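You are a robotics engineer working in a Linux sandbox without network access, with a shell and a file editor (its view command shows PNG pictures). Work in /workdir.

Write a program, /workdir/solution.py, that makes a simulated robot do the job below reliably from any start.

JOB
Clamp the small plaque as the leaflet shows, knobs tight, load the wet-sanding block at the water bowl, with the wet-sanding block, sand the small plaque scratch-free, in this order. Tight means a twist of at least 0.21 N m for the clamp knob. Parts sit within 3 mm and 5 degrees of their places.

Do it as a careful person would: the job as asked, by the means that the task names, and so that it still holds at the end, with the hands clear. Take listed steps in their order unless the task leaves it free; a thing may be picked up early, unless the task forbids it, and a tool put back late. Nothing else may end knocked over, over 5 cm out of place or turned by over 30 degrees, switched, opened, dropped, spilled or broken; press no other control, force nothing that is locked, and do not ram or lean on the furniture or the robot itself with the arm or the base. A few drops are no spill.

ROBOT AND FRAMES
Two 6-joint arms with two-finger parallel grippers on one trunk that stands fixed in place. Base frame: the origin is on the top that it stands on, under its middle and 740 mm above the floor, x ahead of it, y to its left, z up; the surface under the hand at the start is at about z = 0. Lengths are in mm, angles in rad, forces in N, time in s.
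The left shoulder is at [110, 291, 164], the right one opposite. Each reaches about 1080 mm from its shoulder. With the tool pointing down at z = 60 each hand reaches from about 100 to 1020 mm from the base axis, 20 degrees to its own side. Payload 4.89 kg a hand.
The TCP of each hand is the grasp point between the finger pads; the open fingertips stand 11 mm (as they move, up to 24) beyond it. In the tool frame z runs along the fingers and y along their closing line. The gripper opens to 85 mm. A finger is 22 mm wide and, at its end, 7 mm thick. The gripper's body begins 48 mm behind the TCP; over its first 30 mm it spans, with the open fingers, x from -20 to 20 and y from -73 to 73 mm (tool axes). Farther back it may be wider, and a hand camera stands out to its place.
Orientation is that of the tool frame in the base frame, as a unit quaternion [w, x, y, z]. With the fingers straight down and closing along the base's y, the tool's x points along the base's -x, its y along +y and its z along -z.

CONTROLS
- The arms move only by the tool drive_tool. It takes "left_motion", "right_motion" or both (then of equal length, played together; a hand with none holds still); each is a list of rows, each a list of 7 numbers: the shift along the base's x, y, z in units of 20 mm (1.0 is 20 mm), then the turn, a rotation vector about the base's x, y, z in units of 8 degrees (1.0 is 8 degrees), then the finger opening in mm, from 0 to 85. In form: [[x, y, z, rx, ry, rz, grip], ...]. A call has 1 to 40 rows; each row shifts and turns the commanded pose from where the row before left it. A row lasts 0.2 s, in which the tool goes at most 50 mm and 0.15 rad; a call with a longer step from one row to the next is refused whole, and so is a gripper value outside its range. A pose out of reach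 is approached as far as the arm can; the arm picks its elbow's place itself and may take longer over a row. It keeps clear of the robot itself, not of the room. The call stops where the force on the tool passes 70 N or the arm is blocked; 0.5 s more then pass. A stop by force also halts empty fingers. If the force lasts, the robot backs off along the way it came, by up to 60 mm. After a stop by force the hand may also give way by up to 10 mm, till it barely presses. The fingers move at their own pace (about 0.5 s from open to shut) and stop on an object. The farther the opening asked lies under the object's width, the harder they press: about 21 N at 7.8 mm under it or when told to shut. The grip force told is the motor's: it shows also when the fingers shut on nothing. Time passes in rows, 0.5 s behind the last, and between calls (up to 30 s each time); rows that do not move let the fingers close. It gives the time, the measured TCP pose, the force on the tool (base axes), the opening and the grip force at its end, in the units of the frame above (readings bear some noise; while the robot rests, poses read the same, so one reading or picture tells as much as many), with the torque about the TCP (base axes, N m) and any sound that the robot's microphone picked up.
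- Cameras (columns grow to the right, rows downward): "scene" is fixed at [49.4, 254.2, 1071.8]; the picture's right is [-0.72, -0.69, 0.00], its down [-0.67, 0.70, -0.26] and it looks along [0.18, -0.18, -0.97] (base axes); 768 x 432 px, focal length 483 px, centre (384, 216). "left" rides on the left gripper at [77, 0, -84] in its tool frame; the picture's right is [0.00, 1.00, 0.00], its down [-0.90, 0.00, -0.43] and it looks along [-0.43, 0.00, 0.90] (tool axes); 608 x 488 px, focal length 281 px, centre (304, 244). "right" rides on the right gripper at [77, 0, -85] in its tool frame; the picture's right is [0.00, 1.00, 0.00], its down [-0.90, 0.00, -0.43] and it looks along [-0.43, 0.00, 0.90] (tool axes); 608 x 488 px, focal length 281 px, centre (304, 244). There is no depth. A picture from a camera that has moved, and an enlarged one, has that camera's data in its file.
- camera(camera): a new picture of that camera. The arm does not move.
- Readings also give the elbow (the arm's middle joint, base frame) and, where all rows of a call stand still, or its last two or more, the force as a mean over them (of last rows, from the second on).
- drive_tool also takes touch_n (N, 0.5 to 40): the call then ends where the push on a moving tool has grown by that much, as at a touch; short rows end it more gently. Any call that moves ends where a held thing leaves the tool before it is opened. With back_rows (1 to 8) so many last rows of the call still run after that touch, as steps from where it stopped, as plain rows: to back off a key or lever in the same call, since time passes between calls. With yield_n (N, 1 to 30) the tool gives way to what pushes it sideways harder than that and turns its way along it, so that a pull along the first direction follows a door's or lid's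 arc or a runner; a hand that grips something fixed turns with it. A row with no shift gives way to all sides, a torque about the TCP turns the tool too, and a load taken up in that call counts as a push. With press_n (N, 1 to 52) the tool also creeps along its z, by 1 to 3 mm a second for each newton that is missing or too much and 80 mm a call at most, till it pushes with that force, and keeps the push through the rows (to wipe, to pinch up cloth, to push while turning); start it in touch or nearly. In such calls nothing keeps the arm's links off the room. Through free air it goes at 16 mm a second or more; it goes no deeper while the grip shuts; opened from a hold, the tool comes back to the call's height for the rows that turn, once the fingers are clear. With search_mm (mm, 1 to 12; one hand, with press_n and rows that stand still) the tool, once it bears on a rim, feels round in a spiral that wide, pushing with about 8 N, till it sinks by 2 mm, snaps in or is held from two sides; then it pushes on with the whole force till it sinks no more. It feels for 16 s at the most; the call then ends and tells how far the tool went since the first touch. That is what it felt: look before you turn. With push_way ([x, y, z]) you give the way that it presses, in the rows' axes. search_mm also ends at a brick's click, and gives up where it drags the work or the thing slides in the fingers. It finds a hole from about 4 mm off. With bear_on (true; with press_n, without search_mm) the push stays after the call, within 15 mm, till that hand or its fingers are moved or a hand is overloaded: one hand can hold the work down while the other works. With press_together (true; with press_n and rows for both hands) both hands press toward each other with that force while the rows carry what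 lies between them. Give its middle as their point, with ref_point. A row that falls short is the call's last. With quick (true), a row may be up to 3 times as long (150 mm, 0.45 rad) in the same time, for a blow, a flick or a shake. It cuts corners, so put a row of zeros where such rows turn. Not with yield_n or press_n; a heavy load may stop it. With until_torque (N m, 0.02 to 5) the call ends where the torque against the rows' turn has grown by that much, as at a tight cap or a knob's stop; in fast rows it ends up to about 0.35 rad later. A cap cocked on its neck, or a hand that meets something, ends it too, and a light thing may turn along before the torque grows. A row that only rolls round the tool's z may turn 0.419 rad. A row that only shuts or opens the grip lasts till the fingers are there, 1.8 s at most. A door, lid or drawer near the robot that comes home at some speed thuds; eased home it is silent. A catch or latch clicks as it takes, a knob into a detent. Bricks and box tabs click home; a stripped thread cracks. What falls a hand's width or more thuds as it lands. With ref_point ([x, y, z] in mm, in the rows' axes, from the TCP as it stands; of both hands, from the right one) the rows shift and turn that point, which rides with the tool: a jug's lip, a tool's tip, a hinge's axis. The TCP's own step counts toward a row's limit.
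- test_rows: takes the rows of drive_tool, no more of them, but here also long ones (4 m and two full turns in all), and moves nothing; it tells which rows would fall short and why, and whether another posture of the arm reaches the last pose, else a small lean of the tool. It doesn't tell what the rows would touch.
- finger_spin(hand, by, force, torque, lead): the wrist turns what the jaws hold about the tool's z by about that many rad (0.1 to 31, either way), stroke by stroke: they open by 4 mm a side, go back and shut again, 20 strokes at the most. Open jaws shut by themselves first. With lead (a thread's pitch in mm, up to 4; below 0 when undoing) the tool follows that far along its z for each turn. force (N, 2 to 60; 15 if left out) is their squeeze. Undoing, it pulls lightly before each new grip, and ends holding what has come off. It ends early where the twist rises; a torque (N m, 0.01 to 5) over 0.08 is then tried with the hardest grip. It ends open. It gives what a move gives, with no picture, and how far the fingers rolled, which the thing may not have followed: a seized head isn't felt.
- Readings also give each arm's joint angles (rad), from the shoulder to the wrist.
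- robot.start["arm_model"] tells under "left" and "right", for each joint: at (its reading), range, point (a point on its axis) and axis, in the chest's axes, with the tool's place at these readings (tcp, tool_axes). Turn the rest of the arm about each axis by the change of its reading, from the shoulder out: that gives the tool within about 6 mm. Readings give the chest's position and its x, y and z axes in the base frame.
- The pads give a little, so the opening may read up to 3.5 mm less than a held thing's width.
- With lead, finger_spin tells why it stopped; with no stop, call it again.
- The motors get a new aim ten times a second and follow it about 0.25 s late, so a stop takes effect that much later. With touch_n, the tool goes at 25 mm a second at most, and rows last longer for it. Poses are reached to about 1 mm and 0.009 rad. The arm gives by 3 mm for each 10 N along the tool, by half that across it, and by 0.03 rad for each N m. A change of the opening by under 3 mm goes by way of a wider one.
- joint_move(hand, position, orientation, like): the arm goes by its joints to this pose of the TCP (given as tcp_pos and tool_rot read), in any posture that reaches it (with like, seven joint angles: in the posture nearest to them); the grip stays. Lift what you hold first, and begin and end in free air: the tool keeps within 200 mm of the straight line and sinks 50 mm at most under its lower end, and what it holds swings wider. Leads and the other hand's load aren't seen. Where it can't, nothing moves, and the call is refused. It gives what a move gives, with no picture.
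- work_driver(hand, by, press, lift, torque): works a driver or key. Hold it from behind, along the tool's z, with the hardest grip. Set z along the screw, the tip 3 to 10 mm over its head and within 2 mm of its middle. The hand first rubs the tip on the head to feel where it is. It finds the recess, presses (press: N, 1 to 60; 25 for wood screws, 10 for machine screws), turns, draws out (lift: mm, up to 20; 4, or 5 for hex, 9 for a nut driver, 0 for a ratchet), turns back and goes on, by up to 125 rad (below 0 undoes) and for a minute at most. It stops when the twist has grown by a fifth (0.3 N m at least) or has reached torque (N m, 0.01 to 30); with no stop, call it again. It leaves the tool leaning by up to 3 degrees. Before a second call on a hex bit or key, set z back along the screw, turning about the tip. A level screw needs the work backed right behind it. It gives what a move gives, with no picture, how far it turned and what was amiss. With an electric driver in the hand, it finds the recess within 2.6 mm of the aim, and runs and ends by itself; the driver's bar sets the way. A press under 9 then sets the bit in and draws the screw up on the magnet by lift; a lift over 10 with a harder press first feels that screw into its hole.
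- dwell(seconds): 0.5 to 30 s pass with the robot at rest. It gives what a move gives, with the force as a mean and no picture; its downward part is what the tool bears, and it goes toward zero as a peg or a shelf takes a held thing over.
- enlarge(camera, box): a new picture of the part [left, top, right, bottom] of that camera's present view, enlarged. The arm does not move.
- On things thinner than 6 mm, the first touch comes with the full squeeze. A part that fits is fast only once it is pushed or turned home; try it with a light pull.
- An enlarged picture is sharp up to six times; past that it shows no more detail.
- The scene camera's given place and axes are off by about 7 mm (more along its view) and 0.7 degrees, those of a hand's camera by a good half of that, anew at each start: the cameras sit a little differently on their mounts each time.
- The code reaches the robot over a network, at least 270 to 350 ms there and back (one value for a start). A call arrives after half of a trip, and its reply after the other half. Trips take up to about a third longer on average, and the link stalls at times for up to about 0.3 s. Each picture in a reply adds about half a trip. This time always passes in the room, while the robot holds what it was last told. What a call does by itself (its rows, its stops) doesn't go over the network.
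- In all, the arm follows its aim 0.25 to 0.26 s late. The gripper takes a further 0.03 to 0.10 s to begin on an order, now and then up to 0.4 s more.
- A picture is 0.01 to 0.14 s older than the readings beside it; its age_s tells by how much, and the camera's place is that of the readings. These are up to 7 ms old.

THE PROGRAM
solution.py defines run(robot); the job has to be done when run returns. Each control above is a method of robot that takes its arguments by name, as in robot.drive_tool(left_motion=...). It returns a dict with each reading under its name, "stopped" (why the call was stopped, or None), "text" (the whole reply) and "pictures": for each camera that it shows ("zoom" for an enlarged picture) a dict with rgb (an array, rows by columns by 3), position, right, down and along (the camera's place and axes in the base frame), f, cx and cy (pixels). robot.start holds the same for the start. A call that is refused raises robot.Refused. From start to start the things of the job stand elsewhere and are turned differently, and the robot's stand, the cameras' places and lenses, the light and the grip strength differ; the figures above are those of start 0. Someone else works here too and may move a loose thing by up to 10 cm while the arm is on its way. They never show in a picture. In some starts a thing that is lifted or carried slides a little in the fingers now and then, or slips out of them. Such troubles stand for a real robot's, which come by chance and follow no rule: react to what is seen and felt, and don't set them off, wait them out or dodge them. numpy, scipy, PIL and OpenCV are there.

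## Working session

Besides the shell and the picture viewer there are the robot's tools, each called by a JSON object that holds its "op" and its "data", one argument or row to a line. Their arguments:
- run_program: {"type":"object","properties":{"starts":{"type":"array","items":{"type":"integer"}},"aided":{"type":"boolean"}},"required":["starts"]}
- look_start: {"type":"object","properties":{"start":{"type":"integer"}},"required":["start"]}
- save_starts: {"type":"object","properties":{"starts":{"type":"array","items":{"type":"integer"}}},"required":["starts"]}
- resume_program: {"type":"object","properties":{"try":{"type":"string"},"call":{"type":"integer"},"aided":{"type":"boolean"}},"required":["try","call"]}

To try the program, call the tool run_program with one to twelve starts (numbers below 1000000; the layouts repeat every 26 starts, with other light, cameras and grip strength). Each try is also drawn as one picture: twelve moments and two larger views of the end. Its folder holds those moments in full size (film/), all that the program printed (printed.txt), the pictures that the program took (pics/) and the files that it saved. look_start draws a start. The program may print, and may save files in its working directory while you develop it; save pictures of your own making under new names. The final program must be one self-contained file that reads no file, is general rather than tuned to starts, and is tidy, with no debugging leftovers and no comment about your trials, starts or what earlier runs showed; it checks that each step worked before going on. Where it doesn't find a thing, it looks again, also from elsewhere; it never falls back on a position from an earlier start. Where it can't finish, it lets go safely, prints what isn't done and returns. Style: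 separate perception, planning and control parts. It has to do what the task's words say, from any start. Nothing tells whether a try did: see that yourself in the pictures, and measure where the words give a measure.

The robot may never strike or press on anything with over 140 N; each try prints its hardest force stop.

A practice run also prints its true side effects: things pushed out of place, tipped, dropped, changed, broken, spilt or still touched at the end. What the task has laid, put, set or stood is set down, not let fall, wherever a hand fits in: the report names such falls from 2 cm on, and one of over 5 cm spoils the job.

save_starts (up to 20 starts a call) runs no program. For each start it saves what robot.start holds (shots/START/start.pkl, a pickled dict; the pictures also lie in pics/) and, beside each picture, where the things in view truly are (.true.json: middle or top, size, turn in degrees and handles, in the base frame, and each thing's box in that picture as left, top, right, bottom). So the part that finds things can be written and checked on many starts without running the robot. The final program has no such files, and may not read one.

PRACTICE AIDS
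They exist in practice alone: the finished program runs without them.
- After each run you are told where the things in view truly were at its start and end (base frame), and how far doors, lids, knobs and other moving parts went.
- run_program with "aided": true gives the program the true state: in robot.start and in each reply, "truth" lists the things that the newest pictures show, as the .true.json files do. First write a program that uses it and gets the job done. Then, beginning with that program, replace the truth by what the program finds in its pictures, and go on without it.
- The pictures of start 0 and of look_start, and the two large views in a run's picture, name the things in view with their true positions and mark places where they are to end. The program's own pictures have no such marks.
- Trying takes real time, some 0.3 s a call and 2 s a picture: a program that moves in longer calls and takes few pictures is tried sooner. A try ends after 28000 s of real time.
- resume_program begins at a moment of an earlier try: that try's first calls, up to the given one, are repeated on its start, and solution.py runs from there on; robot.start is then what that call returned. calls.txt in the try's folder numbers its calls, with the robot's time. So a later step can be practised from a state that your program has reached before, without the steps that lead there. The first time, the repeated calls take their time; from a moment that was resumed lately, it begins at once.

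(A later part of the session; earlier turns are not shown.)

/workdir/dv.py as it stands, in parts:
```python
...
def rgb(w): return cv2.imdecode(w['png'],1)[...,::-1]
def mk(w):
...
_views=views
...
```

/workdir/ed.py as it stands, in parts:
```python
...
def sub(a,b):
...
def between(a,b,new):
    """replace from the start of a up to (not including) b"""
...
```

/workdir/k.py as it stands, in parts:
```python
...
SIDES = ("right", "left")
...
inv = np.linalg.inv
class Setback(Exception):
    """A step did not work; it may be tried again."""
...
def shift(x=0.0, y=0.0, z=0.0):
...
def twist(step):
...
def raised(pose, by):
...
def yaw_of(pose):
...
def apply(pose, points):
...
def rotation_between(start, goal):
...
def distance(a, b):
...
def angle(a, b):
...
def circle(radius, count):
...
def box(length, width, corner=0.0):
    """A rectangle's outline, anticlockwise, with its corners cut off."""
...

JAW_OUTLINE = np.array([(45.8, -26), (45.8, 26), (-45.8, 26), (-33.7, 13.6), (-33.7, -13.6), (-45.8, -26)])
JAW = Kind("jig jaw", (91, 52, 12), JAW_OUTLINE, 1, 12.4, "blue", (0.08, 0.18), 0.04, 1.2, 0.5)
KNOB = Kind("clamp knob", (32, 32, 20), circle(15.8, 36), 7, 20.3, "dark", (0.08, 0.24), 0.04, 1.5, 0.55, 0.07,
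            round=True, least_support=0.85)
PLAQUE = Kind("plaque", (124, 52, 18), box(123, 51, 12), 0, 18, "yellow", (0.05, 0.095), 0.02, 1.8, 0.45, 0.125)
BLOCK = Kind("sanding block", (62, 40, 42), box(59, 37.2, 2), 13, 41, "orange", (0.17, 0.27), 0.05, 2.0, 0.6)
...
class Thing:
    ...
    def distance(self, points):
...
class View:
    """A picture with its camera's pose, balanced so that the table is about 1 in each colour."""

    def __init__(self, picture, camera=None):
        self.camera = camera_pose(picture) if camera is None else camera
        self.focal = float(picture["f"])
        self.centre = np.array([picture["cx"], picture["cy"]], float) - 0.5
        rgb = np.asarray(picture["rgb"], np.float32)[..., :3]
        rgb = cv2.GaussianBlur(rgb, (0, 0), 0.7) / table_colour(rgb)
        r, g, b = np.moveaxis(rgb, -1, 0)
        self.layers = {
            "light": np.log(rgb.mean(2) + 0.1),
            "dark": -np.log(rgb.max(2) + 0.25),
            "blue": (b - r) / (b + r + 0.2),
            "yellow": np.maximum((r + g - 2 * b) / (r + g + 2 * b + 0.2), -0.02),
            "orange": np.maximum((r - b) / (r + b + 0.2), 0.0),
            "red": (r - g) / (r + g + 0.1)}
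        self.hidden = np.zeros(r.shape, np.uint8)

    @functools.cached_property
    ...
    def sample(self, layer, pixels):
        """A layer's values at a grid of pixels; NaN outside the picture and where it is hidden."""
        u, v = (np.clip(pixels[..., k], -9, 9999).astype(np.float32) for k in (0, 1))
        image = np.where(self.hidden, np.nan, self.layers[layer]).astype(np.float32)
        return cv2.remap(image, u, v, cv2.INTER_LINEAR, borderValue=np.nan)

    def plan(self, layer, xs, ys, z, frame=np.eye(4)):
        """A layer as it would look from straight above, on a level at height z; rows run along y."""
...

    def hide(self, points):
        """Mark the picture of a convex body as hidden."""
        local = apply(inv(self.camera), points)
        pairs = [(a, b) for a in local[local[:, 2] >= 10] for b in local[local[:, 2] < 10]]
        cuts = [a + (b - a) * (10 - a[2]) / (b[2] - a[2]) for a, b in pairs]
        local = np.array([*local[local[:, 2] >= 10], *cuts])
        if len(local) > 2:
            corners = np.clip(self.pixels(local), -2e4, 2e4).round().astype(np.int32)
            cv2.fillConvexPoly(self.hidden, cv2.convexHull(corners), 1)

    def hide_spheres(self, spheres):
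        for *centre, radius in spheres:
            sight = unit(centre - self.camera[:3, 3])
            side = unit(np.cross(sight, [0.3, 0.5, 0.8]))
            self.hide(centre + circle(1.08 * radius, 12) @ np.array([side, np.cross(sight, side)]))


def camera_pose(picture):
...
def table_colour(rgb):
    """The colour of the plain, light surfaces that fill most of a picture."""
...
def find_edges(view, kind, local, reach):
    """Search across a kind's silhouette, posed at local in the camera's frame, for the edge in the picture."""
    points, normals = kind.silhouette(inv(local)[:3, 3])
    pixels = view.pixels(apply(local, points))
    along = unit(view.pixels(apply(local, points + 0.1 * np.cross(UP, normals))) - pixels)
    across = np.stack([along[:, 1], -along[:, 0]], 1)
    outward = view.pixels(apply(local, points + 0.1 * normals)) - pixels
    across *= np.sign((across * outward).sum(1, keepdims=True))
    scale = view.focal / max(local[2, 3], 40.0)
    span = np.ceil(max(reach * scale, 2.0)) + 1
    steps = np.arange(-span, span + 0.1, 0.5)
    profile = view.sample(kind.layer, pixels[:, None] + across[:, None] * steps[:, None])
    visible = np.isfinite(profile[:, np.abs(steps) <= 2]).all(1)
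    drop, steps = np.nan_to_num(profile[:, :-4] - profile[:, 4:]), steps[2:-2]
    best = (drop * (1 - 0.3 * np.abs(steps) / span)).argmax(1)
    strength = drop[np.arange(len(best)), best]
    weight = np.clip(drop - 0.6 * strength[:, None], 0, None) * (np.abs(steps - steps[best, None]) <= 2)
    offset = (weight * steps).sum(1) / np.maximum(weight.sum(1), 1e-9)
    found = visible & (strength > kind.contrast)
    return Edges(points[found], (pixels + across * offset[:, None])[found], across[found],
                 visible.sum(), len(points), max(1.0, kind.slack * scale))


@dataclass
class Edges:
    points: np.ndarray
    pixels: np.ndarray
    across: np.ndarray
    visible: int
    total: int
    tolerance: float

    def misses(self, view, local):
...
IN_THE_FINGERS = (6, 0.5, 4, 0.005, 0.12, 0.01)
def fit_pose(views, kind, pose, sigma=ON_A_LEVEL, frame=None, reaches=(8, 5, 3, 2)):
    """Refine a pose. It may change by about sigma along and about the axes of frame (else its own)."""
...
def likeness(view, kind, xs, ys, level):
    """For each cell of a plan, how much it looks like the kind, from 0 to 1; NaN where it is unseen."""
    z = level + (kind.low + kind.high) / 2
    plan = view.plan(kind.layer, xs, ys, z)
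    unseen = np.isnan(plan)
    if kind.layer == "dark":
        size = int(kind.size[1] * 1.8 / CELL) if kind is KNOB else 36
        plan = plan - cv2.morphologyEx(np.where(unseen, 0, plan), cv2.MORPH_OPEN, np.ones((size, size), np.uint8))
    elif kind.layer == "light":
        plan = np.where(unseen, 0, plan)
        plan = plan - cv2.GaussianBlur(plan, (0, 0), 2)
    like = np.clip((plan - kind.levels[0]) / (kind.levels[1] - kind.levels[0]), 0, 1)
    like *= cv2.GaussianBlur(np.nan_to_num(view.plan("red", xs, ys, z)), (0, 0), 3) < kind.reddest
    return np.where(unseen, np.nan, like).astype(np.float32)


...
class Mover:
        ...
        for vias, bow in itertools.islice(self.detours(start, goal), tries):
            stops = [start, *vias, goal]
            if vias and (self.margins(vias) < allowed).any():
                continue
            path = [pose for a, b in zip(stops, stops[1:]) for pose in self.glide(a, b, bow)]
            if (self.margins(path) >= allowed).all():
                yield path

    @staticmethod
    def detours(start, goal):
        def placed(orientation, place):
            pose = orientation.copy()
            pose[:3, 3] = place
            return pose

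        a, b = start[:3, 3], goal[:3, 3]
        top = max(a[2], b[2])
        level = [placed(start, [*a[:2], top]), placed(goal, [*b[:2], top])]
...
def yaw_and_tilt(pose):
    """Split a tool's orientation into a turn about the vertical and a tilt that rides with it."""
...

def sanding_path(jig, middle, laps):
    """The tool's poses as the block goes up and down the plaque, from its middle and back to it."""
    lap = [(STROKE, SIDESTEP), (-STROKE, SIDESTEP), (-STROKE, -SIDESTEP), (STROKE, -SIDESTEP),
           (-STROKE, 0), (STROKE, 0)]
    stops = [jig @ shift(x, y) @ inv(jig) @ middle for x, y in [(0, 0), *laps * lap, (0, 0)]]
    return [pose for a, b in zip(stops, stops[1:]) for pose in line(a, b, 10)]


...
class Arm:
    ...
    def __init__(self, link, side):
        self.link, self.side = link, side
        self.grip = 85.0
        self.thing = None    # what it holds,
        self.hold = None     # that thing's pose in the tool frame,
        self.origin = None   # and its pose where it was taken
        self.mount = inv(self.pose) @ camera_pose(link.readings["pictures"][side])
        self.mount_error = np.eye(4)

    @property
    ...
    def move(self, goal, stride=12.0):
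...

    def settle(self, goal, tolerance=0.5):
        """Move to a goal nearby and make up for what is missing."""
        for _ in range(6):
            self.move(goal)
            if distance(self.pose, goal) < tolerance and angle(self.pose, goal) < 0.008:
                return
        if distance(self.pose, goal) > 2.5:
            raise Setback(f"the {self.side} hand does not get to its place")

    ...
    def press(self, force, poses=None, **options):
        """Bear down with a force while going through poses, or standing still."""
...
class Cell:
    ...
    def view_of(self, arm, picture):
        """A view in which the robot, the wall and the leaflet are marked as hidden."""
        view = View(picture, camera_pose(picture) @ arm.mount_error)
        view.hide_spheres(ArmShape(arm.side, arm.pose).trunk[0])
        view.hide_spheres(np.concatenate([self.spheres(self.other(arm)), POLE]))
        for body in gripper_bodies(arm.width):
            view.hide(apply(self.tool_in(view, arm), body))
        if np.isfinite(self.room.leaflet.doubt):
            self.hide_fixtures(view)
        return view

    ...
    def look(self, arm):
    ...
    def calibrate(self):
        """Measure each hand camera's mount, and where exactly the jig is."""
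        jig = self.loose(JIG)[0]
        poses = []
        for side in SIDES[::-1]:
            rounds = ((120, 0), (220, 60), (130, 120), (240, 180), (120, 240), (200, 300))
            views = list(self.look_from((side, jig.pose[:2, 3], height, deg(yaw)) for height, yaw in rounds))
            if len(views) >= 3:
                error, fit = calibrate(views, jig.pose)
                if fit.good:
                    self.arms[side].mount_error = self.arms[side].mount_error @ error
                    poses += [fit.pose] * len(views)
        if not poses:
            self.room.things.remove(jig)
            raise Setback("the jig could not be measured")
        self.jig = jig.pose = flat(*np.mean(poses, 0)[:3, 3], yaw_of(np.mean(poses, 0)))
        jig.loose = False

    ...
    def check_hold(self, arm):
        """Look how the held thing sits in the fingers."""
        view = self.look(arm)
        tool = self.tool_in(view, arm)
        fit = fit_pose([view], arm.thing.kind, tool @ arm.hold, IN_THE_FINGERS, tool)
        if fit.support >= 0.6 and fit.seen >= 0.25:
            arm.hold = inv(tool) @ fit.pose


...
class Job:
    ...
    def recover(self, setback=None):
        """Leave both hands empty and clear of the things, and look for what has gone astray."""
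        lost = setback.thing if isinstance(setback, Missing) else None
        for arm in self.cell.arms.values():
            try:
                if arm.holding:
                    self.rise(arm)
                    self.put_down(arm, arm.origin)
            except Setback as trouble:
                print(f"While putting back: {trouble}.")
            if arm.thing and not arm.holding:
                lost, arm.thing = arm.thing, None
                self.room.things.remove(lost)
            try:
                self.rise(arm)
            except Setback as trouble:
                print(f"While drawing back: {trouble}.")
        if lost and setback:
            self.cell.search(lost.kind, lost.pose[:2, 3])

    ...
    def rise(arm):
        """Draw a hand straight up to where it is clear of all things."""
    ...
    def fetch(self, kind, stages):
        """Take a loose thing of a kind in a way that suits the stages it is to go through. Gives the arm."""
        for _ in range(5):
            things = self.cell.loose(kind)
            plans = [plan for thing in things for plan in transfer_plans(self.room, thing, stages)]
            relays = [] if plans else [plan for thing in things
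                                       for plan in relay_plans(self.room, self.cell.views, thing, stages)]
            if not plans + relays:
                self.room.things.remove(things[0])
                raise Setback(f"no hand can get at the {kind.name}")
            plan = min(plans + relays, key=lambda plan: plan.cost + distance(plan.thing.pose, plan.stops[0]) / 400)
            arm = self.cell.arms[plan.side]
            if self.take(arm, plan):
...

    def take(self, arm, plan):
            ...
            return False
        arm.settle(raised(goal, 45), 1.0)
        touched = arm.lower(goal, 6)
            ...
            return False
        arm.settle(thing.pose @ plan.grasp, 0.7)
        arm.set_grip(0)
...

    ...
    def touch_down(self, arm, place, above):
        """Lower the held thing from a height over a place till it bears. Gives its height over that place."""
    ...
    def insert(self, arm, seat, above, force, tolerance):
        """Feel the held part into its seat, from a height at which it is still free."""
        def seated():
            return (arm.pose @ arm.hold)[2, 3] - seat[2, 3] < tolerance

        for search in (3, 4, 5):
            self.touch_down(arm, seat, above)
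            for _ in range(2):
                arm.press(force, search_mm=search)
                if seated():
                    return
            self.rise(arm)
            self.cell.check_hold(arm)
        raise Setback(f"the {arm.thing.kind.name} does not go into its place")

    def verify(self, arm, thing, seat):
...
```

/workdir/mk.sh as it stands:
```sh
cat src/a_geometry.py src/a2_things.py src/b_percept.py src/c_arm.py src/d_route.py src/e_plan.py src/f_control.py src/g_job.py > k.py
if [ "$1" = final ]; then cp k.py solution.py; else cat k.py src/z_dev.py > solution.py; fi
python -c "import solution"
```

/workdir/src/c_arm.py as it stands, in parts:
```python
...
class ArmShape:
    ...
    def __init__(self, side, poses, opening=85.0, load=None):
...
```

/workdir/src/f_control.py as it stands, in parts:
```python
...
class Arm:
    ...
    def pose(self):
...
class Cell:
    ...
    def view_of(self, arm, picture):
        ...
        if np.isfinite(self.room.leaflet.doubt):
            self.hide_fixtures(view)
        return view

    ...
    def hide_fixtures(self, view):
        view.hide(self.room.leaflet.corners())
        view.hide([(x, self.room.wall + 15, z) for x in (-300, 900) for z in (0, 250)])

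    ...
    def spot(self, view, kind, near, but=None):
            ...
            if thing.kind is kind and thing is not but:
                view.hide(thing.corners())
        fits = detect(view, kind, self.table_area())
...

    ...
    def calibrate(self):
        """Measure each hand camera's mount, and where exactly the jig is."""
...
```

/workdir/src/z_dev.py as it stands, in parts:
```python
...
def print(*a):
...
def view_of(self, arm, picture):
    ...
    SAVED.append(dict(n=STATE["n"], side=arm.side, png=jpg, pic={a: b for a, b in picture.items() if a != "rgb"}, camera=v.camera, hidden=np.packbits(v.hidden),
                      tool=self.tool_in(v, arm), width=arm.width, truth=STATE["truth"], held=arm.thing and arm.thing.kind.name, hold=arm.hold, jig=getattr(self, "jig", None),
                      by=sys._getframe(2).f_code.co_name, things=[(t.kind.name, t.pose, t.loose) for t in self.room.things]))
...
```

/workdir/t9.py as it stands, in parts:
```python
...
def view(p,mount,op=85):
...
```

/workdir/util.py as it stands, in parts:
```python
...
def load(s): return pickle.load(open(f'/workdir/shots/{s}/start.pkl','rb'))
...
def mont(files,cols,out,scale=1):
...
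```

```bash
cd /workdir; python - <<'E'
from ed import *
sub('''        self.layers = {
''','''        self.layers = {
            "colour": rgb,
''')
sub('''        self.hidden = np.zeros(r.shape, np.uint8)
''','''        self.hidden = np.zeros(r.shape, np.uint8)       # by the robot
        self.ruled_out = np.zeros(r.shape, np.uint8)    # as a place for things that are looked for
''')
sub('''        image = np.where(self.hidden, np.nan, self.layers[layer]).astype(np.float32)
        return cv2.remap(image, u, v, cv2.INTER_LINEAR, borderValue=np.nan)
''','''        values = cv2.remap(self.layers[layer], u, v, cv2.INTER_LINEAR)
        values[cv2.remap(self.hidden, u, v, cv2.INTER_NEAREST, borderValue=1) > 0] = np.nan
        return values
''')
sub('''        self.ruled_out = np.zeros(r.shape, np.uint8)    # as a place for things that are looked for
''','')
sub('''        self.hidden = np.zeros(r.shape, np.uint8)       # by the robot
''','''        self.hidden = np.zeros(r.shape, np.uint8)
''')
sub('''            "red": (r - g) / (r + g + 0.1)}''','''            "red": (r - g) / (r + g + 0.1),
            "ruled out": np.zeros_like(r)}''')
between('    def hide(self, points):','    def hide_spheres','''    def paint(self, mask, points):
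        """Fill the picture of a convex body in a mask."""
        local = apply(inv(self.camera), points)
        pairs = [(a, b) for a in local[local[:, 2] >= 10] for b in local[local[:, 2] < 10]]
        cuts = [a + (b - a) * (10 - a[2]) / (b[2] - a[2]) for a, b in pairs]
        local = np.array([*local[local[:, 2] >= 10], *cuts])
        if len(local) > 2:
            corners = np.clip(self.pixels(local), -2e4, 2e4).round().astype(np.int32)
            cv2.fillConvexPoly(mask, cv2.convexHull(corners), 1)

    def hide(self, points):
        """Mark a body that stands in front of the things."""
        self.paint(self.hidden, points)

    def rule_out(self, points):
        """Mark a body in whose picture no thing is to be looked for."""
        self.paint(self.layers["ruled out"], points)

''')
sub('''    found = visible & (strength > kind.contrast)
    return Edges(points[found], (pixels + across * offset[:, None])[found], across[found],
                 visible.sum(), len(points), max(1.0, kind.slack * scale))
''','''    found = visible & (strength > kind.contrast)
    pixels = sharpen(view, pixels + across * offset[:, None], across)
    return Edges(points[found], pixels[found], across[found], visible.sum(), len(points), max(1.0, kind.slack * scale))


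def sharpen(view, pixels, across):
    """Move edge points to where the colours of both sides are mixed half and half."""
    steps = np.arange(-3, 3.1, 0.5)
    colours = view.sample("colour", pixels[:, None] + across[:, None] * steps[:, None])
    step = colours[:, :1] - colours[:, -1:]
    share = ((colours - colours[:, -1:]) * step).sum(-1) / ((step ** 2).sum(-1) + 1e-4)
    offset = np.nan_to_num(0.5 * (np.clip(share, 0, 1) - 0.5).sum(1))
    return pixels + across * np.clip(offset, -1.5, 1.5)[:, None]
''')
sub('''    unseen = np.isnan(plan)
''','''    unseen = np.isnan(plan) | (view.plan("ruled out", xs, ys, z) > 0)
''')
sub('''        view.hide(self.room.leaflet.corners())
        view.hide([(x''','''        view.rule_out(self.room.leaflet.corners())
        view.rule_out([(x''')
sub('view.hide(thing.corners())','view.rule_out(thing.corners())')
sub('box(123, 51, 12)','box(124, 52, 13)')
E
sed -i 's/hide_fixtures/rule_out_fixtures/g' src/f_control.py; sh mk.sh
cat >> dv.py <<'E'
def views(run,recal=True):
    V=_views(run)
    for side in SIDES:
        L=[w for w in V if w['side']==side]
        for w in L: w['camera']=camera_pose(w['pic'])
        C=[w for w in L if w['by']=='calibrate']
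        if len(C)<3: continue
        J=[p for n,p,l in C[0]['things'] if n=='jig'][0]
        e,f=calibrate([mk(w) for w in C],J)
        if VERB: print(run,side,len(C),e[:3,3],1000*Rotation.from_matrix(e[:3,:3]).as_rotvec(),f.pose[:2,3],np.degrees(yaw_of(f.pose)).round(2),round(f.support,2))
        for w in L: w['camera']=w['camera']@e
    return V
VERB=False
E
python - <<'E'
import dv
from dv import *
dv.VERB=True
for r in ('018_start0','018_start1'): print(set(w['by'] for w in views(r)))
E
python shape.py plaque 018; python shape.py jaw 018;  python shape.py knob 018
```

```text
{'confirm', '__init__', 'look_from', 'check_hold', 'verify'}
{'confirm', '__init__', 'look_from', 'check_hold', 'verify'}
[121.92  50.68  13.02  10.26  18.02] 0.39
[123.86  50.55  13.91  28.1   18.3 ] 0.38
[123.97  50.57  14.06  27.99  18.28] 0.41
[123.95  50.57  14.05  27.96  18.28] 0.41
018_start0 [([-1.4, -0.6], 1.0), ([-1.1, -0.3], 1.0)]
018_start1 [([-1.4, -5.2], 1.0), ([-1.5, -5.2], 0.9), ([-1.6, -5.0], 1.0)]
[42.67 25.67 34.42 14.09  0.03 11.8  45.65] 0.75
[43.85 25.68 33.13 14.61  0.39 11.69 44.29] 0.75
[43.57 25.66 33.16 14.57  0.3  11.77 44.03] 0.71
[43.54 25.66 33.19 14.54  0.3  11.76 44.05] 0.71
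018_start0 [([1.4, 0.1], 1.0), ([2.9, 0.7], 1.0)]
018_start0 [([0.0, -0.5], 1.0), ([1.8, -0.4], 0.91)]
018_start1 [([3.6, 4.6], 1.0)]
018_start1 [([3.2, 4.2], 1.0), ([2.3, 4.3], 0.84)]
018_start1 [([-1.3, -3.4], 0.99), ([-0.3, -3.5], 0.74)]
[16.36  4.72 17.82] 0.81
[16.29  4.68 17.68] 0.82
[16.35  4.83 17.57] 0.81
[16.32  4.7  17.67] 0.8
018_start0 [([-0.9, -1.6], 1.0), ([-1.8, -2.0], 0.89)]
018_start0 [([-1.8, 0.2], 1.0), ([-0.3, 0.1], 0.94)]
018_start1 [([-4.2, 4.0], 1.0), ([4.8, 2.4], 1.0), ([3.5, 3.1], 0.89)]
018_start1 [([-4.1, -3.7], 1.0), ([-2.9, -3.9], 0.89)]
```

```bash
cd /workdir; sed -i "s/C=\[w for w in L if w\['by'\]=='calibrate'\]/C=[w for w in L if w['by']=='look_from' and w['things'] and w['jig'] is None]/" dv.py
python - <<'E'
import dv
from dv import *
dv.VERB=True
for r in ('018_start0','018_start1'): views(r)
E
python shape.py plaque 018; python shape.py jaw 018;  python shape.py knob 018
```

```text
018_start0 right 6 [-1.38 -0.88 -0.02] [-7.84  4.76  1.33] [296.35 104.59] 90.07 1.0
018_start0 left 6 [ 0.44 -3.25 -7.36] [-0.02  4.85  2.94] [295.33 104.76] 90.12 1.0
018_start1 right 6 [-3.32 -2.25 -7.26] [-1.75 -2.34  9.61] [295.21 106.12] 89.63 1.0
018_start1 left 6 [ 4.6  -2.98  6.47] [ 0.25  5.   -0.76] [295.24 105.16] 90.05 1.0
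[125.55  51.66  13.61  23.84  18.41] 0.52
[125.09  51.67  13.48  21.29  18.41] 0.51
[125.21  51.67  13.54  21.93  18.42] 0.5
[125.21  51.66  13.54  21.92  18.42] 0.5
018_start0 [([0.1, -1.0], 1.0), ([0.1, -1.2], 1.0)]
018_start1 [([0.7, -1.4], 0.99), ([0.5, -1.7], 1.0), ([0.5, -1.3], 1.0)]
[44.12 25.93 33.36 14.08 -0.61 12.99 44.58] 0.23
[44.24 25.92 33.2  14.45 -0.39 12.98 44.62] 0.24
[44.26 25.93 33.19 14.51 -0.15 12.96 44.64] 0.25
[44.25 25.93 33.2  14.52 -0.13 12.96 44.65] 0.25
018_start0 [([1.9, -0.3], 1.0), ([2.4, -0.1], 1.0)]
018_start0 [([0.5, -0.9], 1.0), ([0.6, -1.1], 0.89)]
018_start1 [([0.2, 1.1], 1.0)]
018_start1 [([-0.3, 0.7], 1.0), ([0.6, 0.9], 0.91)]
018_start1 [([0.7, 0.3], 0.99), ([0.1, 0.1], 1.0)]
[16.26  5.85 19.22] 0.47
[16.3   6.   19.12] 0.47
[16.23  6.   19.09] 0.5
[16.24  5.78 19.18] 0.44
018_start0 [([-1.4, -1.4], 1.0), ([-1.1, -1.1], 0.92)]
018_start0 [([-1.7, -0.3], 0.97), ([-1.3, -0.3], 0.94)]
018_start1 [([0.6, 0.3], 1.0), ([0.4, 0.6], 1.0), ([0.4, 0.6], 0.86)]
018_start1 [([-0.5, -0.6], 1.0), ([-0.8, -0.4], 0.92)]
```

```bash
cd /workdir; python - <<'E'
from dv import *
from scipy.optimize import least_squares
for f in sorted(glob.glob('runs/016_*/views.pkl'))[:6]:
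    V=pickle.load(open(f,'rb'))
    L=[w for w in V if w['side']=='right']
    print(f[9:16])
    for w in L:
        M=inv(w['tcp']['right'])@camera_pose(w['pic'])
        if f.startswith('runs/016_start0') or f.startswith('runs/016_start1/'): print('   ',w['tag'],np.degrees(yaw_and_tilt(w['tcp']['right'])[0]).round(),M[:3,3],1000*Rotation.from_matrix(M[:3,:3]).as_rotvec())
    M0=inv(L[0]['tcp']['right'])@camera_pose(L[0]['pic'])
    def res(x):
        out=[]
        for w in L:
            T=w['tcp']['right']; C=camera_pose(w['pic']); P=T@M0@twist(x[:6])
            out+=[*(P[:3,3]+x[6:9]-C[:3,3]),*(200*(rotation_between(P,C)-x[9:12]))]
        return np.r_[out,1e-3*x]
    s=least_squares(res,np.zeros(12)); print('  base offset',s.x[6:9],1000*s.x[9:],'rms',s.fun.std().round(2))
E
```

```text
start0/
    start 0.0 [ 75.6  -0.1 -84.1] [-348.53 -350.37 1542.  ]
    R0 0.0 [ 75.26   0.1  -84.7 ] [-345.5  -347.84 1542.54]
    R1 0.0 [ 76.01   0.27 -84.55] [-346.67 -351.85 1541.73]
    R2 170.0 [ 77.92   0.27 -84.5 ] [-348.94 -346.62 1545.67]
    R3 170.0 [ 77.9   -0.16 -84.08] [-350.26 -346.74 1542.89]
    R4 90.0 [ 77.15  -1.65 -84.07] [-350.14 -348.26 1539.87]
  base offset [ 1.26 -0.11 34.5 ] [-1.66  0.14 62.51] rms 0.22
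start1/
    start 0.0 [ 77.2   0.4 -84.4] [-350.49 -349.59 1542.56]
    R0 0.0 [ 76.36   0.33 -84.81] [-349.59 -344.88 1543.88]
    R1 0.0 [ 77.     1.71 -84.39] [-346.02 -353.65 1541.26]
    R2 170.0 [ 76.64  -0.62 -84.81] [-347.22 -347.49 1543.47]
    R3 170.0 [ 77.02  -0.51 -83.92] [-345.08 -352.78 1540.45]
    R4 90.0 [ 76.34  -0.49 -84.79] [-350.25 -346.23 1540.32]
  base offset [-0.11  0.69 84.28] [   1.36   -0.03 -207.76] rms 0.3
start11
  base offset [-0.96 -1.01 91.18] [-0.82 -0.64  9.13] rms 0.22
start12
  base offset [-0.33 -1.2  94.33] [ -1.3    0.42 767.47] rms 0.2
start13
  base offset [  0.61  -1.22 134.14] [-3.02 -1.14 28.92] rms 0.18
start15
  base offset [-0.62  0.43 35.45] [-0.43  0.79 44.95] rms 0.26
```

```bash
cd /workdir; python - <<'E'
from ed import *
sub('''        self.mount_error = np.eye(4)
''','')
sub('View(picture, camera_pose(picture) @ arm.mount_error)','View(picture, arm.pose @ arm.mount)')
sub('view.hide(apply(self.tool_in(view, arm), body))','view.hide(apply(arm.pose, body))')
between('''    @staticmethod
    def tool_in''','    def rule_out_fixtures','')
sub('self.arms[side].mount_error = self.arms[side].mount_error @ error','self.arms[side].mount = self.arms[side].mount @ error')
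sub('''        view = self.look(arm)
        tool = self.tool_in(view, arm)
        fit = fit_pose([view], arm.thing.kind, tool @ arm.hold, IN_THE_FINGERS, tool)
        if fit.support >= 0.6 and fit.seen >= 0.25:
            arm.hold = inv(tool) @ fit.pose
''','''        fit = fit_pose([self.look(arm)], arm.thing.kind, arm.pose @ arm.hold, IN_THE_FINGERS, arm.pose)
        if fit.support >= 0.6 and fit.seen >= 0.25:
            arm.hold = inv(arm.pose) @ fit.pose
''')
sub('tool=self.tool_in(v, arm)','tool=arm.pose, mount=arm.mount')
sub('''    def __init__(self, picture, camera=None):
        self.camera = camera_pose(picture) if camera is None else camera
''','''    def __init__(self, picture, camera):
        self.camera = camera
''')
sub('JAW_OUTLINE = np.array([(45.8, -26), (45.8, 26), (-45.8, 26), (-33.7, 13.6), (-33.7, -13.6), (-45.8, -26)])','JAW_OUTLINE = np.array([(45, -26), (45, 26), (-45, 26), (-33.3, 14.2), (-33.3, -14.2), (-45, -26)])')
sub('JAW_OUTLINE, 1, 12.4,','JAW_OUTLINE, 0.5, 12.4,')
sub('circle(15.8, 36), 7, 20.3','circle(15.9, 36), 6.5, 19.7')
sub('''        for _ in range(6):
            self.move(goal)
            if distance(self.pose, goal) < tolerance and angle(self.pose, goal) < 0.008:''','''        for _ in range(5):
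            self.move(goal)
            if distance(self.pose, goal) < tolerance and angle(self.pose, goal) < 0.01:''')
sub('def settle(self, goal, tolerance=0.5)','def settle(self, goal, tolerance=0.7)')
sub('arm.settle(raised(goal, 45), 1.0)','arm.settle(raised(goal, 45), 1.5)')
sub('arm.settle(thing.pose @ plan.grasp, 0.7)','arm.settle(thing.pose @ plan.grasp, 1.0)')
between('''        for search in (3, 4, 5):''','''            self.rise(arm)
            self.cell.check_hold(arm)
        raise Setback(f"the {arm.thing.kind.name} does not go''','''        for search in (3, 4, 5):
            self.touch_down(arm, seat, above)
            arm.press(force, search_mm=search)
            if not seated() and arm.thing.kind is PLAQUE:
                arm.press(force, wiggle(seat, raised(seat @ inv(arm.hold), height())))
            if not seated():
                arm.press(force, search_mm=search)
            if seated():
                return
''')
sub('''        def seated():
            return (arm.pose @ arm.hold)[2, 3] - seat[2, 3] < tolerance
''','''        def height():
            return (arm.pose @ arm.hold)[2, 3] - seat[2, 3]

        def seated():
            return height() < tolerance
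''')
sub('''def sanding_path(''','''def wiggle(seat, middle):
    """The tool's poses for a slow slide to and fro along a seat, which lets a part's high end drop in."""
    return [seat @ shift(3 * np.sin(phase)) @ inv(seat) @ middle for phase in np.linspace(0, 2 * np.pi, 30)]


def sanding_path(''')
E
sh mk.sh; sed -i "s/for w in L: w\['camera'\]=camera_pose(w\['pic'\])$/for w in L: w['camera']=w['tool']@L[0]['mount']/" dv.py; tail -16 dv.py
```

```text
        E=[inv(camera_pose(w['pic']))@w['camera'] for w in L]
        for w in L: w['camera']=camera_pose(w['pic'])@E[-1]
    return V
def views(run,recal=True):
    V=_views(run)
    for side in SIDES:
        L=[w for w in V if w['side']==side]
        for w in L: w['camera']=w['tool']@L[0]['mount']
        C=[w for w in L if w['by']=='look_from' and w['things'] and w['jig'] is None]
        if len(C)<3: continue
        J=[p for n,p,l in C[0]['things'] if n=='jig'][0]
        e,f=calibrate([mk(w) for w in C],J)
        if VERB: print(run,side,len(C),e[:3,3],1000*Rotation.from_matrix(e[:3,:3]).as_rotvec(),f.pose[:2,3],np.degrees(yaw_of(f.pose)).round(2),round(f.support,2))
        for w in L: w['camera']=w['camera']@e
    return V
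VERB=False
```

{"op": "run_program", "data": {
  "starts": [0,1,2,3,7,11,15,24],
  "aided": true
}}

```text
start 0: the program ran to its end; ended at 792 s after 245 calls; force stops 0; side effects: none; picture: runs/019_start0/film.png
truly, at the start (base frame, mm): small plaque middle [282.0, 331.0, 9.0], turned 44.0 degrees; jig jaw middle [185.0, -153.0, 6.0], turned 68.0 degrees; jig jaw middle [120.0, 96.0, 6.0], turned 0.0 degrees; clamp knob middle [281.0, -119.0, 10.0], turned 140.0 degrees; clamp knob middle [378.0, -134.0, 10.0], turned 137.0 degrees; wet-sanding block middle [406.0, 215.0, 21.0], turned 159.0 degrees; water bowl middle [343.0, 492.0, 22.0], turned -76.0 degrees; sanding leaflet middle [564.0, 157.0, 133.0], turned -91.0 degrees
truly, at the end (base frame, mm): small plaque middle [295.0, 105.0, 25.0], turned 90.0 degrees; jig jaw middle [294.0, 9.0, 22.0], turned -90.0 degrees; jig jaw middle [295.0, 201.0, 22.0], turned 90.0 degrees; clamp knob middle [295.0, 229.0, 38.0], turned 125.0 degrees; clamp knob middle [295.0, -19.0, 38.0], turned 125.0 degrees; wet-sanding block middle [402.0, 216.0, 21.0], turned 159.0 degrees; sanding leaflet middle [564.0, 157.0, 133.0], turned -91.0 degrees; orange t-shirt middle [353.0, -317.0, 31.0]
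[148] Setback (tighten the second knob): the clamp knob is no longer where it was.
[245] haze 0.0
calls 245 cpu 37

start 1: the program ran to its end; ended at 783 s after 238 calls; force stops 0; side effects: none; picture: runs/019_start1/film.png
truly, at the start (base frame, mm): small plaque middle [282.0, 322.0, 9.0], turned 177.0 degrees; jig jaw middle [143.0, -35.0, 6.0], turned -47.0 degrees; jig jaw middle [245.0, -113.0, 6.0], turned -98.0 degrees; clamp knob middle [410.0, 110.0, 10.0], turned -168.0 degrees; clamp knob middle [310.0, -119.0, 10.0], turned 1.0 degrees; wet-sanding block middle [408.0, 307.0, 21.0], turned 93.0 degrees; water bowl middle [275.0, 489.0, 22.0], turned -150.0 degrees; sanding leaflet middle [567.0, 117.0, 133.0], turned -97.0 degrees
truly, at the end (base frame, mm): small plaque middle [296.0, 105.0, 25.0], turned 92.0 degrees; jig jaw middle [295.0, 202.0, 22.0], turned 90.0 degrees; jig jaw middle [295.0, 9.0, 22.0], turned -91.0 degrees; clamp knob middle [295.0, 229.0, 38.0], turned 175.0 degrees; clamp knob middle [295.0, -19.0, 38.0], turned -22.0 degrees; wet-sanding block middle [408.0, 307.0, 21.0], turned 94.0 degrees; water bowl middle [275.0, 489.0, 22.0], turned -150.0 degrees; sanding leaflet middle [567.0, 117.0, 133.0], turned -97.0 degrees; orange t-shirt middle [353.0, -317.0, 31.0]
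[238] haze 0.0
calls 238 cpu 40

start 2: the program ran to its end; ended at 730 s after 232 calls; force stops 0; side effects: none; picture: runs/019_start2/film.png
truly, at the start (base frame, mm): small plaque middle [105.0, 203.0, 9.0], turned 107.0 degrees; jig jaw middle [64.0, -122.0, 6.0], turned -179.0 degrees; jig jaw middle [256.0, -113.0, 6.0], turned -32.0 degrees; clamp knob middle [436.0, -57.0, 10.0], turned -108.0 degrees; clamp knob middle [357.0, -138.0, 10.0], turned -31.0 degrees; wet-sanding block middle [420.0, 205.0, 21.0], turned -175.0 degrees; water bowl middle [361.0, 399.0, 22.0], turned -77.0 degrees; sanding leaflet middle [576.0, 101.0, 133.0], turned -90.0 degrees; orange t-shirt middle [353.0, -317.0, 31.0]
truly, at the end (base frame, mm): small plaque middle [295.0, 104.0, 25.0], turned 91.0 degrees; jig jaw middle [295.0, 8.0, 22.0], turned -91.0 degrees; jig jaw middle [295.0, 201.0, 22.0], turned 90.0 degrees; clamp knob middle [295.0, -19.0, 38.0], turned -129.0 degrees; clamp knob middle [295.0, 229.0, 38.0], turned -58.0 degrees; wet-sanding block middle [420.0, 206.0, 21.0], turned -176.0 degrees; water bowl middle [361.0, 399.0, 22.0], turned -77.0 degrees; sanding leaflet middle [576.0, 101.0, 133.0], turned -90.0 degrees; orange t-shirt middle [353.0, -317.0, 31.0]
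[232] haze 0.0
calls 232 cpu 38

start 3: the program ran to its end; ended at 715 s after 227 calls; force stops 0; side effects: none; picture: runs/019_start3/film.png
truly, at the start (base frame, mm): small plaque middle [370.0, 310.0, 9.0], turned 1.0 degrees; jig jaw middle [129.0, -10.0, 6.0], turned 173.0 degrees; jig jaw middle [214.0, -217.0, 6.0], turned 89.0 degrees; clamp knob middle [410.0, 22.0, 10.0], turned 139.0 degrees; clamp knob middle [416.0, -74.0, 10.0], turned -124.0 degrees; wet-sanding block middle [429.0, 133.0, 21.0], turned -161.0 degrees; water bowl middle [352.0, 446.0, 22.0], turned 80.0 degrees; sanding leaflet middle [598.0, 193.0, 133.0], turned -86.0 degrees; orange t-shirt middle [353.0, -317.0, 31.0]
truly, at the end (base frame, mm): small plaque middle [295.0, 105.0, 25.0], turned 90.0 degrees; jig jaw middle [295.0, 202.0, 22.0], turned 90.0 degrees; jig jaw middle [295.0, 8.0, 22.0], turned -89.0 degrees; clamp knob middle [295.0, 229.0, 38.0], turned 121.0 degrees; clamp knob middle [295.0, -19.0, 38.0], turned -144.0 degrees; wet-sanding block middle [427.0, 132.0, 21.0], turned -162.0 degrees; water bowl middle [352.0, 446.0, 22.0], turned 80.0 degrees; sanding leaflet middle [598.0, 193.0, 133.0], turned -86.0 degrees; orange t-shirt middle [353.0, -317.0, 31.0]
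[227] haze 0.0
calls 227 cpu 35

start 7: the program ran to its end; ended at 766 s after 240 calls; force stops 0; side effects: none; picture: runs/019_start7/film.png
truly, at the start (base frame, mm): small plaque middle [322.0, 542.0, 9.0], turned 1.0 degrees; jig jaw middle [147.0, 82.0, 6.0], turned -43.0 degrees; jig jaw middle [161.0, 196.0, 6.0], turned 5.0 degrees; clamp knob middle [413.0, 286.0, 10.0], turned 67.0 degrees; clamp knob middle [317.0, 97.0, 10.0], turned -178.0 degrees; wet-sanding block middle [295.0, 650.0, 21.0], turned 93.0 degrees; water bowl middle [142.0, 655.0, 22.0], turned -169.0 degrees; orange t-shirt middle [353.0, -117.0, 31.0]; sanding leaflet middle [601.0, 333.0, 133.0], turned -82.0 degrees
truly, at the end (base frame, mm): small plaque middle [295.0, 305.0, 25.0], turned -90.0 degrees; jig jaw middle [295.0, 208.0, 22.0], turned -90.0 degrees; jig jaw middle [295.0, 401.0, 22.0], turned 91.0 degrees; clamp knob middle [295.0, 429.0, 38.0], turned 46.0 degrees; clamp knob middle [295.0, 181.0, 38.0], turned 149.0 degrees; wet-sanding block middle [296.0, 650.0, 21.0], turned 93.0 degrees; water bowl middle [142.0, 655.0, 22.0], turned -169.0 degrees; sanding leaflet middle [601.0, 333.0, 133.0], turned -82.0 degrees; orange t-shirt middle [353.0, -117.0, 31.0]
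[115] Setback (tighten the first knob): the clamp knob is no longer where it was.
[240] haze 0.0
calls 240 cpu 40

start 11: the program ran to its end; ended at 781 s after 272 calls; force stops 0; side effects: none; picture: runs/019_start11/film.png
truly, at the start (base frame, mm): small plaque middle [280.0, 655.0, 9.0], turned -20.0 degrees; jig jaw middle [289.0, 148.0, 6.0], turned -13.0 degrees; jig jaw middle [150.0, 299.0, 6.0], turned -21.0 degrees; clamp knob middle [439.0, 207.0, 10.0], turned 121.0 degrees; clamp knob middle [524.0, 194.0, 10.0], turned 148.0 degrees; wet-sanding block middle [396.0, 652.0, 21.0], turned 65.0 degrees; water bowl middle [102.0, 666.0, 22.0], turned 170.0 degrees; orange t-shirt middle [353.0, -17.0, 31.0]
truly, at the end (base frame, mm): small plaque middle [296.0, 405.0, 25.0], turned -91.0 degrees; jig jaw middle [294.0, 502.0, 22.0], turned 90.0 degrees; jig jaw middle [295.0, 308.0, 22.0], turned -89.0 degrees; clamp knob middle [295.0, 529.0, 38.0], turned 111.0 degrees; clamp knob middle [295.0, 281.0, 38.0], turned 136.0 degrees; wet-sanding block middle [397.0, 651.0, 21.0], turned 66.0 degrees; water bowl middle [102.0, 666.0, 22.0], turned 170.0 degrees; sanding leaflet middle [579.0, 472.0, 133.0], turned -99.0 degrees; orange t-shirt middle [353.0, -17.0, 31.0]
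[109] Setback (fit the second jaw): the jig jaw slipped out of the fingers.
[272] haze 0.0
calls 272 cpu 39

start 15: the program ran to its end; ended at 678 s after 223 calls; force stops 0; side effects: none; picture: runs/019_start15/film.png
truly, at the start (base frame, mm): small plaque middle [36.0, 285.0, 9.0], turned -178.0 degrees; jig jaw middle [71.0, -121.0, 6.0], turned -152.0 degrees; jig jaw middle [60.0, 116.0, 6.0], turned -150.0 degrees; clamp knob middle [340.0, -111.0, 10.0], turned 65.0 degrees; clamp knob middle [289.0, -173.0, 10.0], turned -41.0 degrees; wet-sanding block middle [302.0, 199.0, 21.0], turned 20.0 degrees; water bowl middle [312.0, 461.0, 22.0], turned 54.0 degrees; sanding leaflet middle [507.0, 33.0, 133.0], turned -89.0 degrees
truly, at the end (base frame, mm): small plaque middle [36.0, 285.0, 9.0], turned -178.0 degrees; jig jaw middle [194.0, 8.0, 22.0], turned -91.0 degrees; jig jaw middle [195.0, 201.0, 22.0], turned 90.0 degrees; clamp knob middle [195.0, 229.0, 38.0], turned 53.0 degrees; clamp knob middle [195.0, -19.0, 38.0], turned -68.0 degrees; wet-sanding block middle [302.0, 199.0, 21.0], turned 20.0 degrees; water bowl middle [312.0, 461.0, 22.0], turned 54.0 degrees
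[176] Setback (lay the plaque between the jaws): the right hand does not get to its place.
[185] Setback (lay the plaque between the jaws): the right hand does not get to its place.
[192] Setback (lay the plaque between the jaws): the right hand does not get to its place.
[199] Setback (lay the plaque between the jaws): the right hand does not get to its place.
[208] Setback (lay the plaque between the jaws): the right hand does not get to its place.
[215] Setback (lay the plaque between the jaws): the right hand does not get to its place.
[222] Setback (lay the plaque between the jaws): the right hand does not get to its place.
[223] Stopped: could not lay the plaque between the jaws. Not done: lay the plaque between the jaws; wet the block and sand the plaque.
calls 223 cpu 37

start 24: the program ran to its end; ended at 784 s after 253 calls; force stops 0; side effects: none; picture: runs/019_start24/film.png
truly, at the start (base frame, mm): small plaque middle [317.0, 605.0, 9.0], turned 167.0 degrees; jig jaw middle [125.0, 218.0, 6.0], turned -138.0 degrees; jig jaw middle [333.0, 142.0, 6.0], turned 6.0 degrees; clamp knob middle [383.0, 319.0, 10.0], turned 172.0 degrees; clamp knob middle [464.0, 357.0, 10.0], turned -64.0 degrees; wet-sanding block middle [473.0, 680.0, 21.0], turned -134.0 degrees; water bowl middle [86.0, 736.0, 22.0], turned 35.0 degrees; orange t-shirt middle [353.0, -17.0, 31.0]
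truly, at the end (base frame, mm): small plaque middle [295.0, 404.0, 25.0], turned 90.0 degrees; jig jaw middle [294.0, 308.0, 22.0], turned -90.0 degrees; jig jaw middle [296.0, 501.0, 22.0], turned 89.0 degrees; clamp knob middle [295.0, 529.0, 38.0], turned 152.0 degrees; clamp knob middle [295.0, 281.0, 38.0], turned -87.0 degrees; water bowl middle [86.0, 736.0, 22.0], turned 35.0 degrees; orange t-shirt middle [353.0, -17.0, 31.0]; sanding leaflet middle [622.0, 405.0, 133.0], turned -92.0 degrees
[126] Setback (tighten the first knob): the clamp knob is no longer where it was.
[253] haze 0.0
calls 253 cpu 39
```

```bash
cd /workdir; python - <<'E'
from dv import *
ims=[]
for s in (0,1,2,3,7,11,24):
    V=_views(f'019_start{s}') if False else pickle.load(open(f'runs/019_start{s}/views.pkl','rb'))
    ver=[w for w in V if w['by']=='verify'][-1]
    row=[]
    for w in [ver]+V[-2:]:
        v=mk(w); P=w['jig']@shift(z=16.4)
        im=v.plan('colour',np.arange(-75,75,.5),np.arange(-36,36,.5),18,P)
        row.append((np.nan_to_num(im)[...,::-1]*table_colour(rgb(w).astype('float32'))[::-1]).clip(0,255).astype('uint8'))
    ims+=row
mont(ims,6,'v/a.png',.9)
E
grep -B7 -A3 "Setback" runs/019_start{0,7,24}/log.txt -h | grep -v camera | cut -c1-200; grep -B9 -A12 "Setback" runs/019_start11/log.txt -h | grep -v camera | cut -c1-260;  grep -m1 -B14 "Setback" runs/019_start15/log.txt -h | grep -v camera | cut -c1-260
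```

```text
144 t433 drive r 27  (381.6,-135.5,119.7|160.9|-0.2,-0.0) f [-0.8, 0.7, -0.4] w 51.9 
  fit confirm clamp knob (380.7,-136.8,0.0|10.7|0.0,0.0) -> (378.4,-134.6,0.0|14.6|0.0,0.0) seen 1.00 sup 1.00 true [378.0, -134.0, 10.0] 137.0 0 mid [ 378.4 -134.6   10. ]
146 t435 drive r 4  (377.3,-134.6,75.4|160.8|0.4,-0.3) f [-0.8, -0.5, 0.6] w 51.9 
147 t440 drive r 18 {'touch_n': 6} (380.4,-135.1,29.9|160.8|-0.1,-0.0) f [-0.4, -0.6, 0.2] w 51.9 
  fit confirm clamp knob (378.4,-134.6,0.0|10.7|0.0,0.0) -> (378.8,-134.5,0.0|9.8|0.0,0.0) seen 1.00 sup 0.83 true [378.0, -134.0, 10.0] 137.0 0 mid [ 378.8 -134.5   10. ]
PRINT Setback (tighten the second knob): the clamp knob is no longer where it was.
149 t443 drive r 8  (379.8,-134.9,117.4|160.8|-0.2,0.1) f [0.6, 0.9, 0.3] w 51.9 
>> search clamp knob 
151 t449 drive r 22  (377.7,-134.9,260.7|-0.2|0.2,0.0) f [0.4, -0.6, -0.8] w 51.9 
--
111 t221 drive r 13  (414.1,286.7,121.4|0.1|-0.3,0.1) f [1.3, -0.1, 0.3] w 52.4 
  fit confirm clamp knob (415.7,285.4,0.0|-0.0|0.0,0.0) -> (413.8,286.2,0.0|-1.5|0.0,0.0) seen 1.00 sup 1.00 true [413.0, 286.0, 10.0] 67.0 0 mid [413.8 286.2  10. ]
113 t224 drive r 4  (414.5,285.2,75.3|-0.1|0.1,-0.1) f [0.2, 0.3, 0.0] w 52.4 
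114 t228 drive r 18 {'touch_n': 6} (414.5,287.0,30.8|-0.1|0.1,-0.1) f [0.0, -0.6, 0.3] w 52.4 
  fit confirm clamp knob (413.8,286.2,0.0|-0.0|0.0,0.0) -> (411.9,288.6,0.0|23.6|0.0,0.0) seen 1.00 sup 0.19 true [418.0, 208.0, 10.0] 69.0 0 mid [411.9 288.6  10. ]
PRINT Setback (tighten the first knob): the clamp knob is no longer where it was.
116 t231 drive r 8  (414.9,286.4,118.1|-0.1|0.2,-0.1) f [0.1, -0.1, -0.3] w 52.4 
>> search clamp knob 
118 t233 drive r 5  (414.8,288.6,260.3|0.3|-0.1,-0.1) f [0.2, 0.5, -0.3] w 52.4 
--
122 t231 drive l 18  (386.8,321.3,122.1|4.1|0.0,0.1) f [0.4, -0.9, -0.4] w 52.4 head pan, tilt: [1.007, 1.014]
  fit confirm clamp knob (386.7,320.5,0.0|4.5|0.0,0.0) -> (382.4,319.0,0.0|-5.3|0.0,0.0) seen 1.00 sup 0.97 true [383.0, 319.0, 10.0] 172.0 0 mid [382.4 319.   10. ]
124 t233 drive l 4  (382.0,317.7,76.2|4.6|-0.0,-0.1) f [0.5, -0.2, 0.5] w 52.4 head pan, tilt: [1.007, 1.014]
125 t238 drive l 19 {'touch_n': 6} (380.9,319.6,29.7|4.6|-0.0,-0.1) f [-0.4, 0.0, 0.2] w 52.4 head pan, tilt: [1.007, 1.014]
  fit confirm clamp knob (382.4,319.0,0.0|4.5|0.0,0.0) -> (382.7,318.1,0.0|6.8|0.0,0.0) seen 1.00 sup 0.83 true [383.0, 319.0, 10.0] 172.0 0 mid [382.7 318.1  10. ]
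PRINT Setback (tighten the first knob): the clamp knob is no longer where it was.
127 t241 drive l 8  (381.5,320.0,118.4|4.6|-0.0,-0.1) f [0.1, -0.3, 0.3] w 52.4 head pan, tilt: [1.007, 1.014]
>> search clamp knob 
>> make_way right 
  fit confirm jig jaw (147.4,296.8,0.0|-21.1|0.0,0.0) -> (150.4,299.2,0.0|-20.8|0.0,0.0) seen 0.99 sup 1.00 true [150.0, 299.0, 6.0] -21.0 0 mid [150.4 299.2   6. ]
103 t176 drive r 5  (175.9,288.2,65.7|159.1|0.2,-0.3) f [-0.2, -0.3, -0.1] w 68.0 head pan, tilt: [0.761, 0.993]
104 t177 drive r 1  (176.8,289.0,66.6|159.2|-0.2,-0.0) f [-1.0, -0.1, 0.7] w 68.0 head pan, tilt: [0.761, 0.993]
105 t182 drive r 18 {'touch_n': 6} (178.0,288.8,22.1|159.1|-0.2,-0.0) f [-0.4, -0.1, 1.5] w 68.0 head pan, tilt: [0.761, 0.993]
  fit confirm jig jaw (150.4,299.2,0.0|-20.8|0.0,0.0) -> (150.7,299.0,0.0|-20.9|0.0,0.0) seen 0.72 sup 1.00 true [150.0, 299.0, 6.0] -21.0 0 mid [150.7 299.    6. ]
107 t184 drive r 1  (176.4,288.8,22.1|159.3|0.4,0.2) f [1.1, -0.2, 1.0] w 68.0 head pan, tilt: [0.761, 0.993]
108 t185 drive r 1  (176.5,288.8,22.1|159.3|0.4,0.2) f [0.2, -0.8, -0.1] w 52.2 head pan, tilt: [0.761, 0.993]
109 t188 drive r 6  (176.6,289.8,94.7|159.3|0.3,0.2) f [0.7, 0.3, -0.3] w 0.1 head pan, tilt: [0.761, 0.993] | stopped in row 6 (right hand): the held thing left the tool
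PRINT Setback (fit the second jaw): the jig jaw slipped out of the fingers.
110 t189 drive r 2  (176.9,289.3,117.6|159.3|0.2,0.2) f [0.4, -0.1, 0.2] w 0.1 head pan, tilt: [0.761, 0.993]
>> search jig jaw 
>> make_way right 
112 t193 drive l 8  (57.7,233.7,679.1|-45.3|0.2,-0.2) f [-0.2, 0.0, 1.3] w 68.5 head pan, tilt: [0.761, 0.993]
114 t198 drive r 22  (149.5,301.6,260.5|0.0|-0.1,-0.2) f [0.0, -0.9, -0.5] w 0.1 head pan, tilt: [0.761, 0.993]
  things [('jig', '(295.0,405.1,0.0|90.0|0.0,0.0)'), ('jig jaw', '(295.0,501.6,16.0|90.0|0.0,0.0)'), ('clamp knob', '(441.9,210.0,0.0|0.3|0.0,0.0)'), ('clamp knob', '(526.9,196.9,0.0|-7.1|0.0,0.0)'), ('plaque', '(278.7,655.4,0.0|159.7|0.0,0.0)'), ('sanding blo
>> take right jig jaw cost 1.2 grasp (23.2,0.0,24.3|-180.0|0.0,12.0)
>> make_way right 
116 t201 drive r 1  (149.6,301.6,260.4|0.1|-0.1,-0.2) f [0.5, -0.6, -0.1] w 68.8 head pan, tilt: [0.761, 0.993]
118 t207 drive r 21  (194.3,270.9,112.3|139.6|0.3,12.5) f [-0.7, 0.3, 0.4] w 68.2 head pan, tilt: [0.761, 0.993]
  fit verify clamp knob (194.1,-19.1,28.0|-0.4|0.0,0.0) -> (194.9,-18.6,34.1|-0.6|0.9,-8.3) seen 1.00 sup 1.00 true [195.0, -19.0, 38.0] -68.0 0 mid [193.5 -18.8  44. ]
>> persist lay the plaque between the jaws 
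>> take right plaque cost 2.2 grasp (-22.3,0.0,26.5|0.0|0.0,-12.0)
>> make_way right 
167 t611 drive l 23  (193.1,491.6,679.4|90.4|-0.2,0.2) f [0.0, -0.4, -0.4] w 85.2 
168 t613 drive r 1  (196.2,-18.9,149.7|-0.5|0.2,1.0) f [0.4, -0.2, 0.3] w 70.2 
170 t616 drive r 12  (13.9,284.2,115.1|3.0|-0.2,-12.1) f [0.6, -0.4, 0.2] w 70.2 
  fit confirm plaque (36.6,283.6,0.0|2.7|0.0,0.0) -> (37.0,284.8,0.0|1.6|0.0,0.0) seen 1.00 sup 0.96 true [36.0, 285.0, 9.0] -178.0 0 mid [ 37.  284.8   9. ]
172 t619 drive r 4  (13.7,282.2,92.6|2.4|-0.1,-12.1) f [0.0, 0.3, 0.5] w 70.2 right hand out of reach, approached as far as the arm can: row 3 (row 3: the arm would meet the robot's body; short by 9.0 mm and 0.0 rad)
173 t620 drive r 2  (13.7,282.2,92.5|2.4|-0.1,-12.1) f [-0.4, 0.1, 0.3] w 70.2 right hand out of reach, approached as far as the arm can: row 1 (row 1: the arm would meet the robot's body; short by 11.0 mm and 0.0 rad)
174 t621 drive r 2  (13.7,282.2,92.5|2.4|-0.1,-12.1) f [-0.2, 0.6, -0.2] w 70.2 right hand out of reach, approached as far as the arm can: row 1 (row 1: the arm would meet the robot's body; short by 11.0 mm and 0.0 rad)
175 t622 drive r 2  (13.7,282.2,92.5|2.4|-0.1,-12.1) f [-0.6, -0.2, 0.2] w 70.2 right hand out of reach, approached as far as the arm can: row 1 (row 1: the arm would meet the robot's body; short by 11.0 mm and 0.0 rad)
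176 t623 drive r 2  (13.7,282.2,92.5|2.4|-0.1,-12.1) f [-0.6, 0.9, 0.0] w 70.2 right hand out of reach, approached as far as the arm can: row 1 (row 1: the arm would meet the robot's body; short by 10.0 mm and 0.0 rad)
PRINT Setback (lay the plaque between the jaws): the right hand does not get to its place.
```

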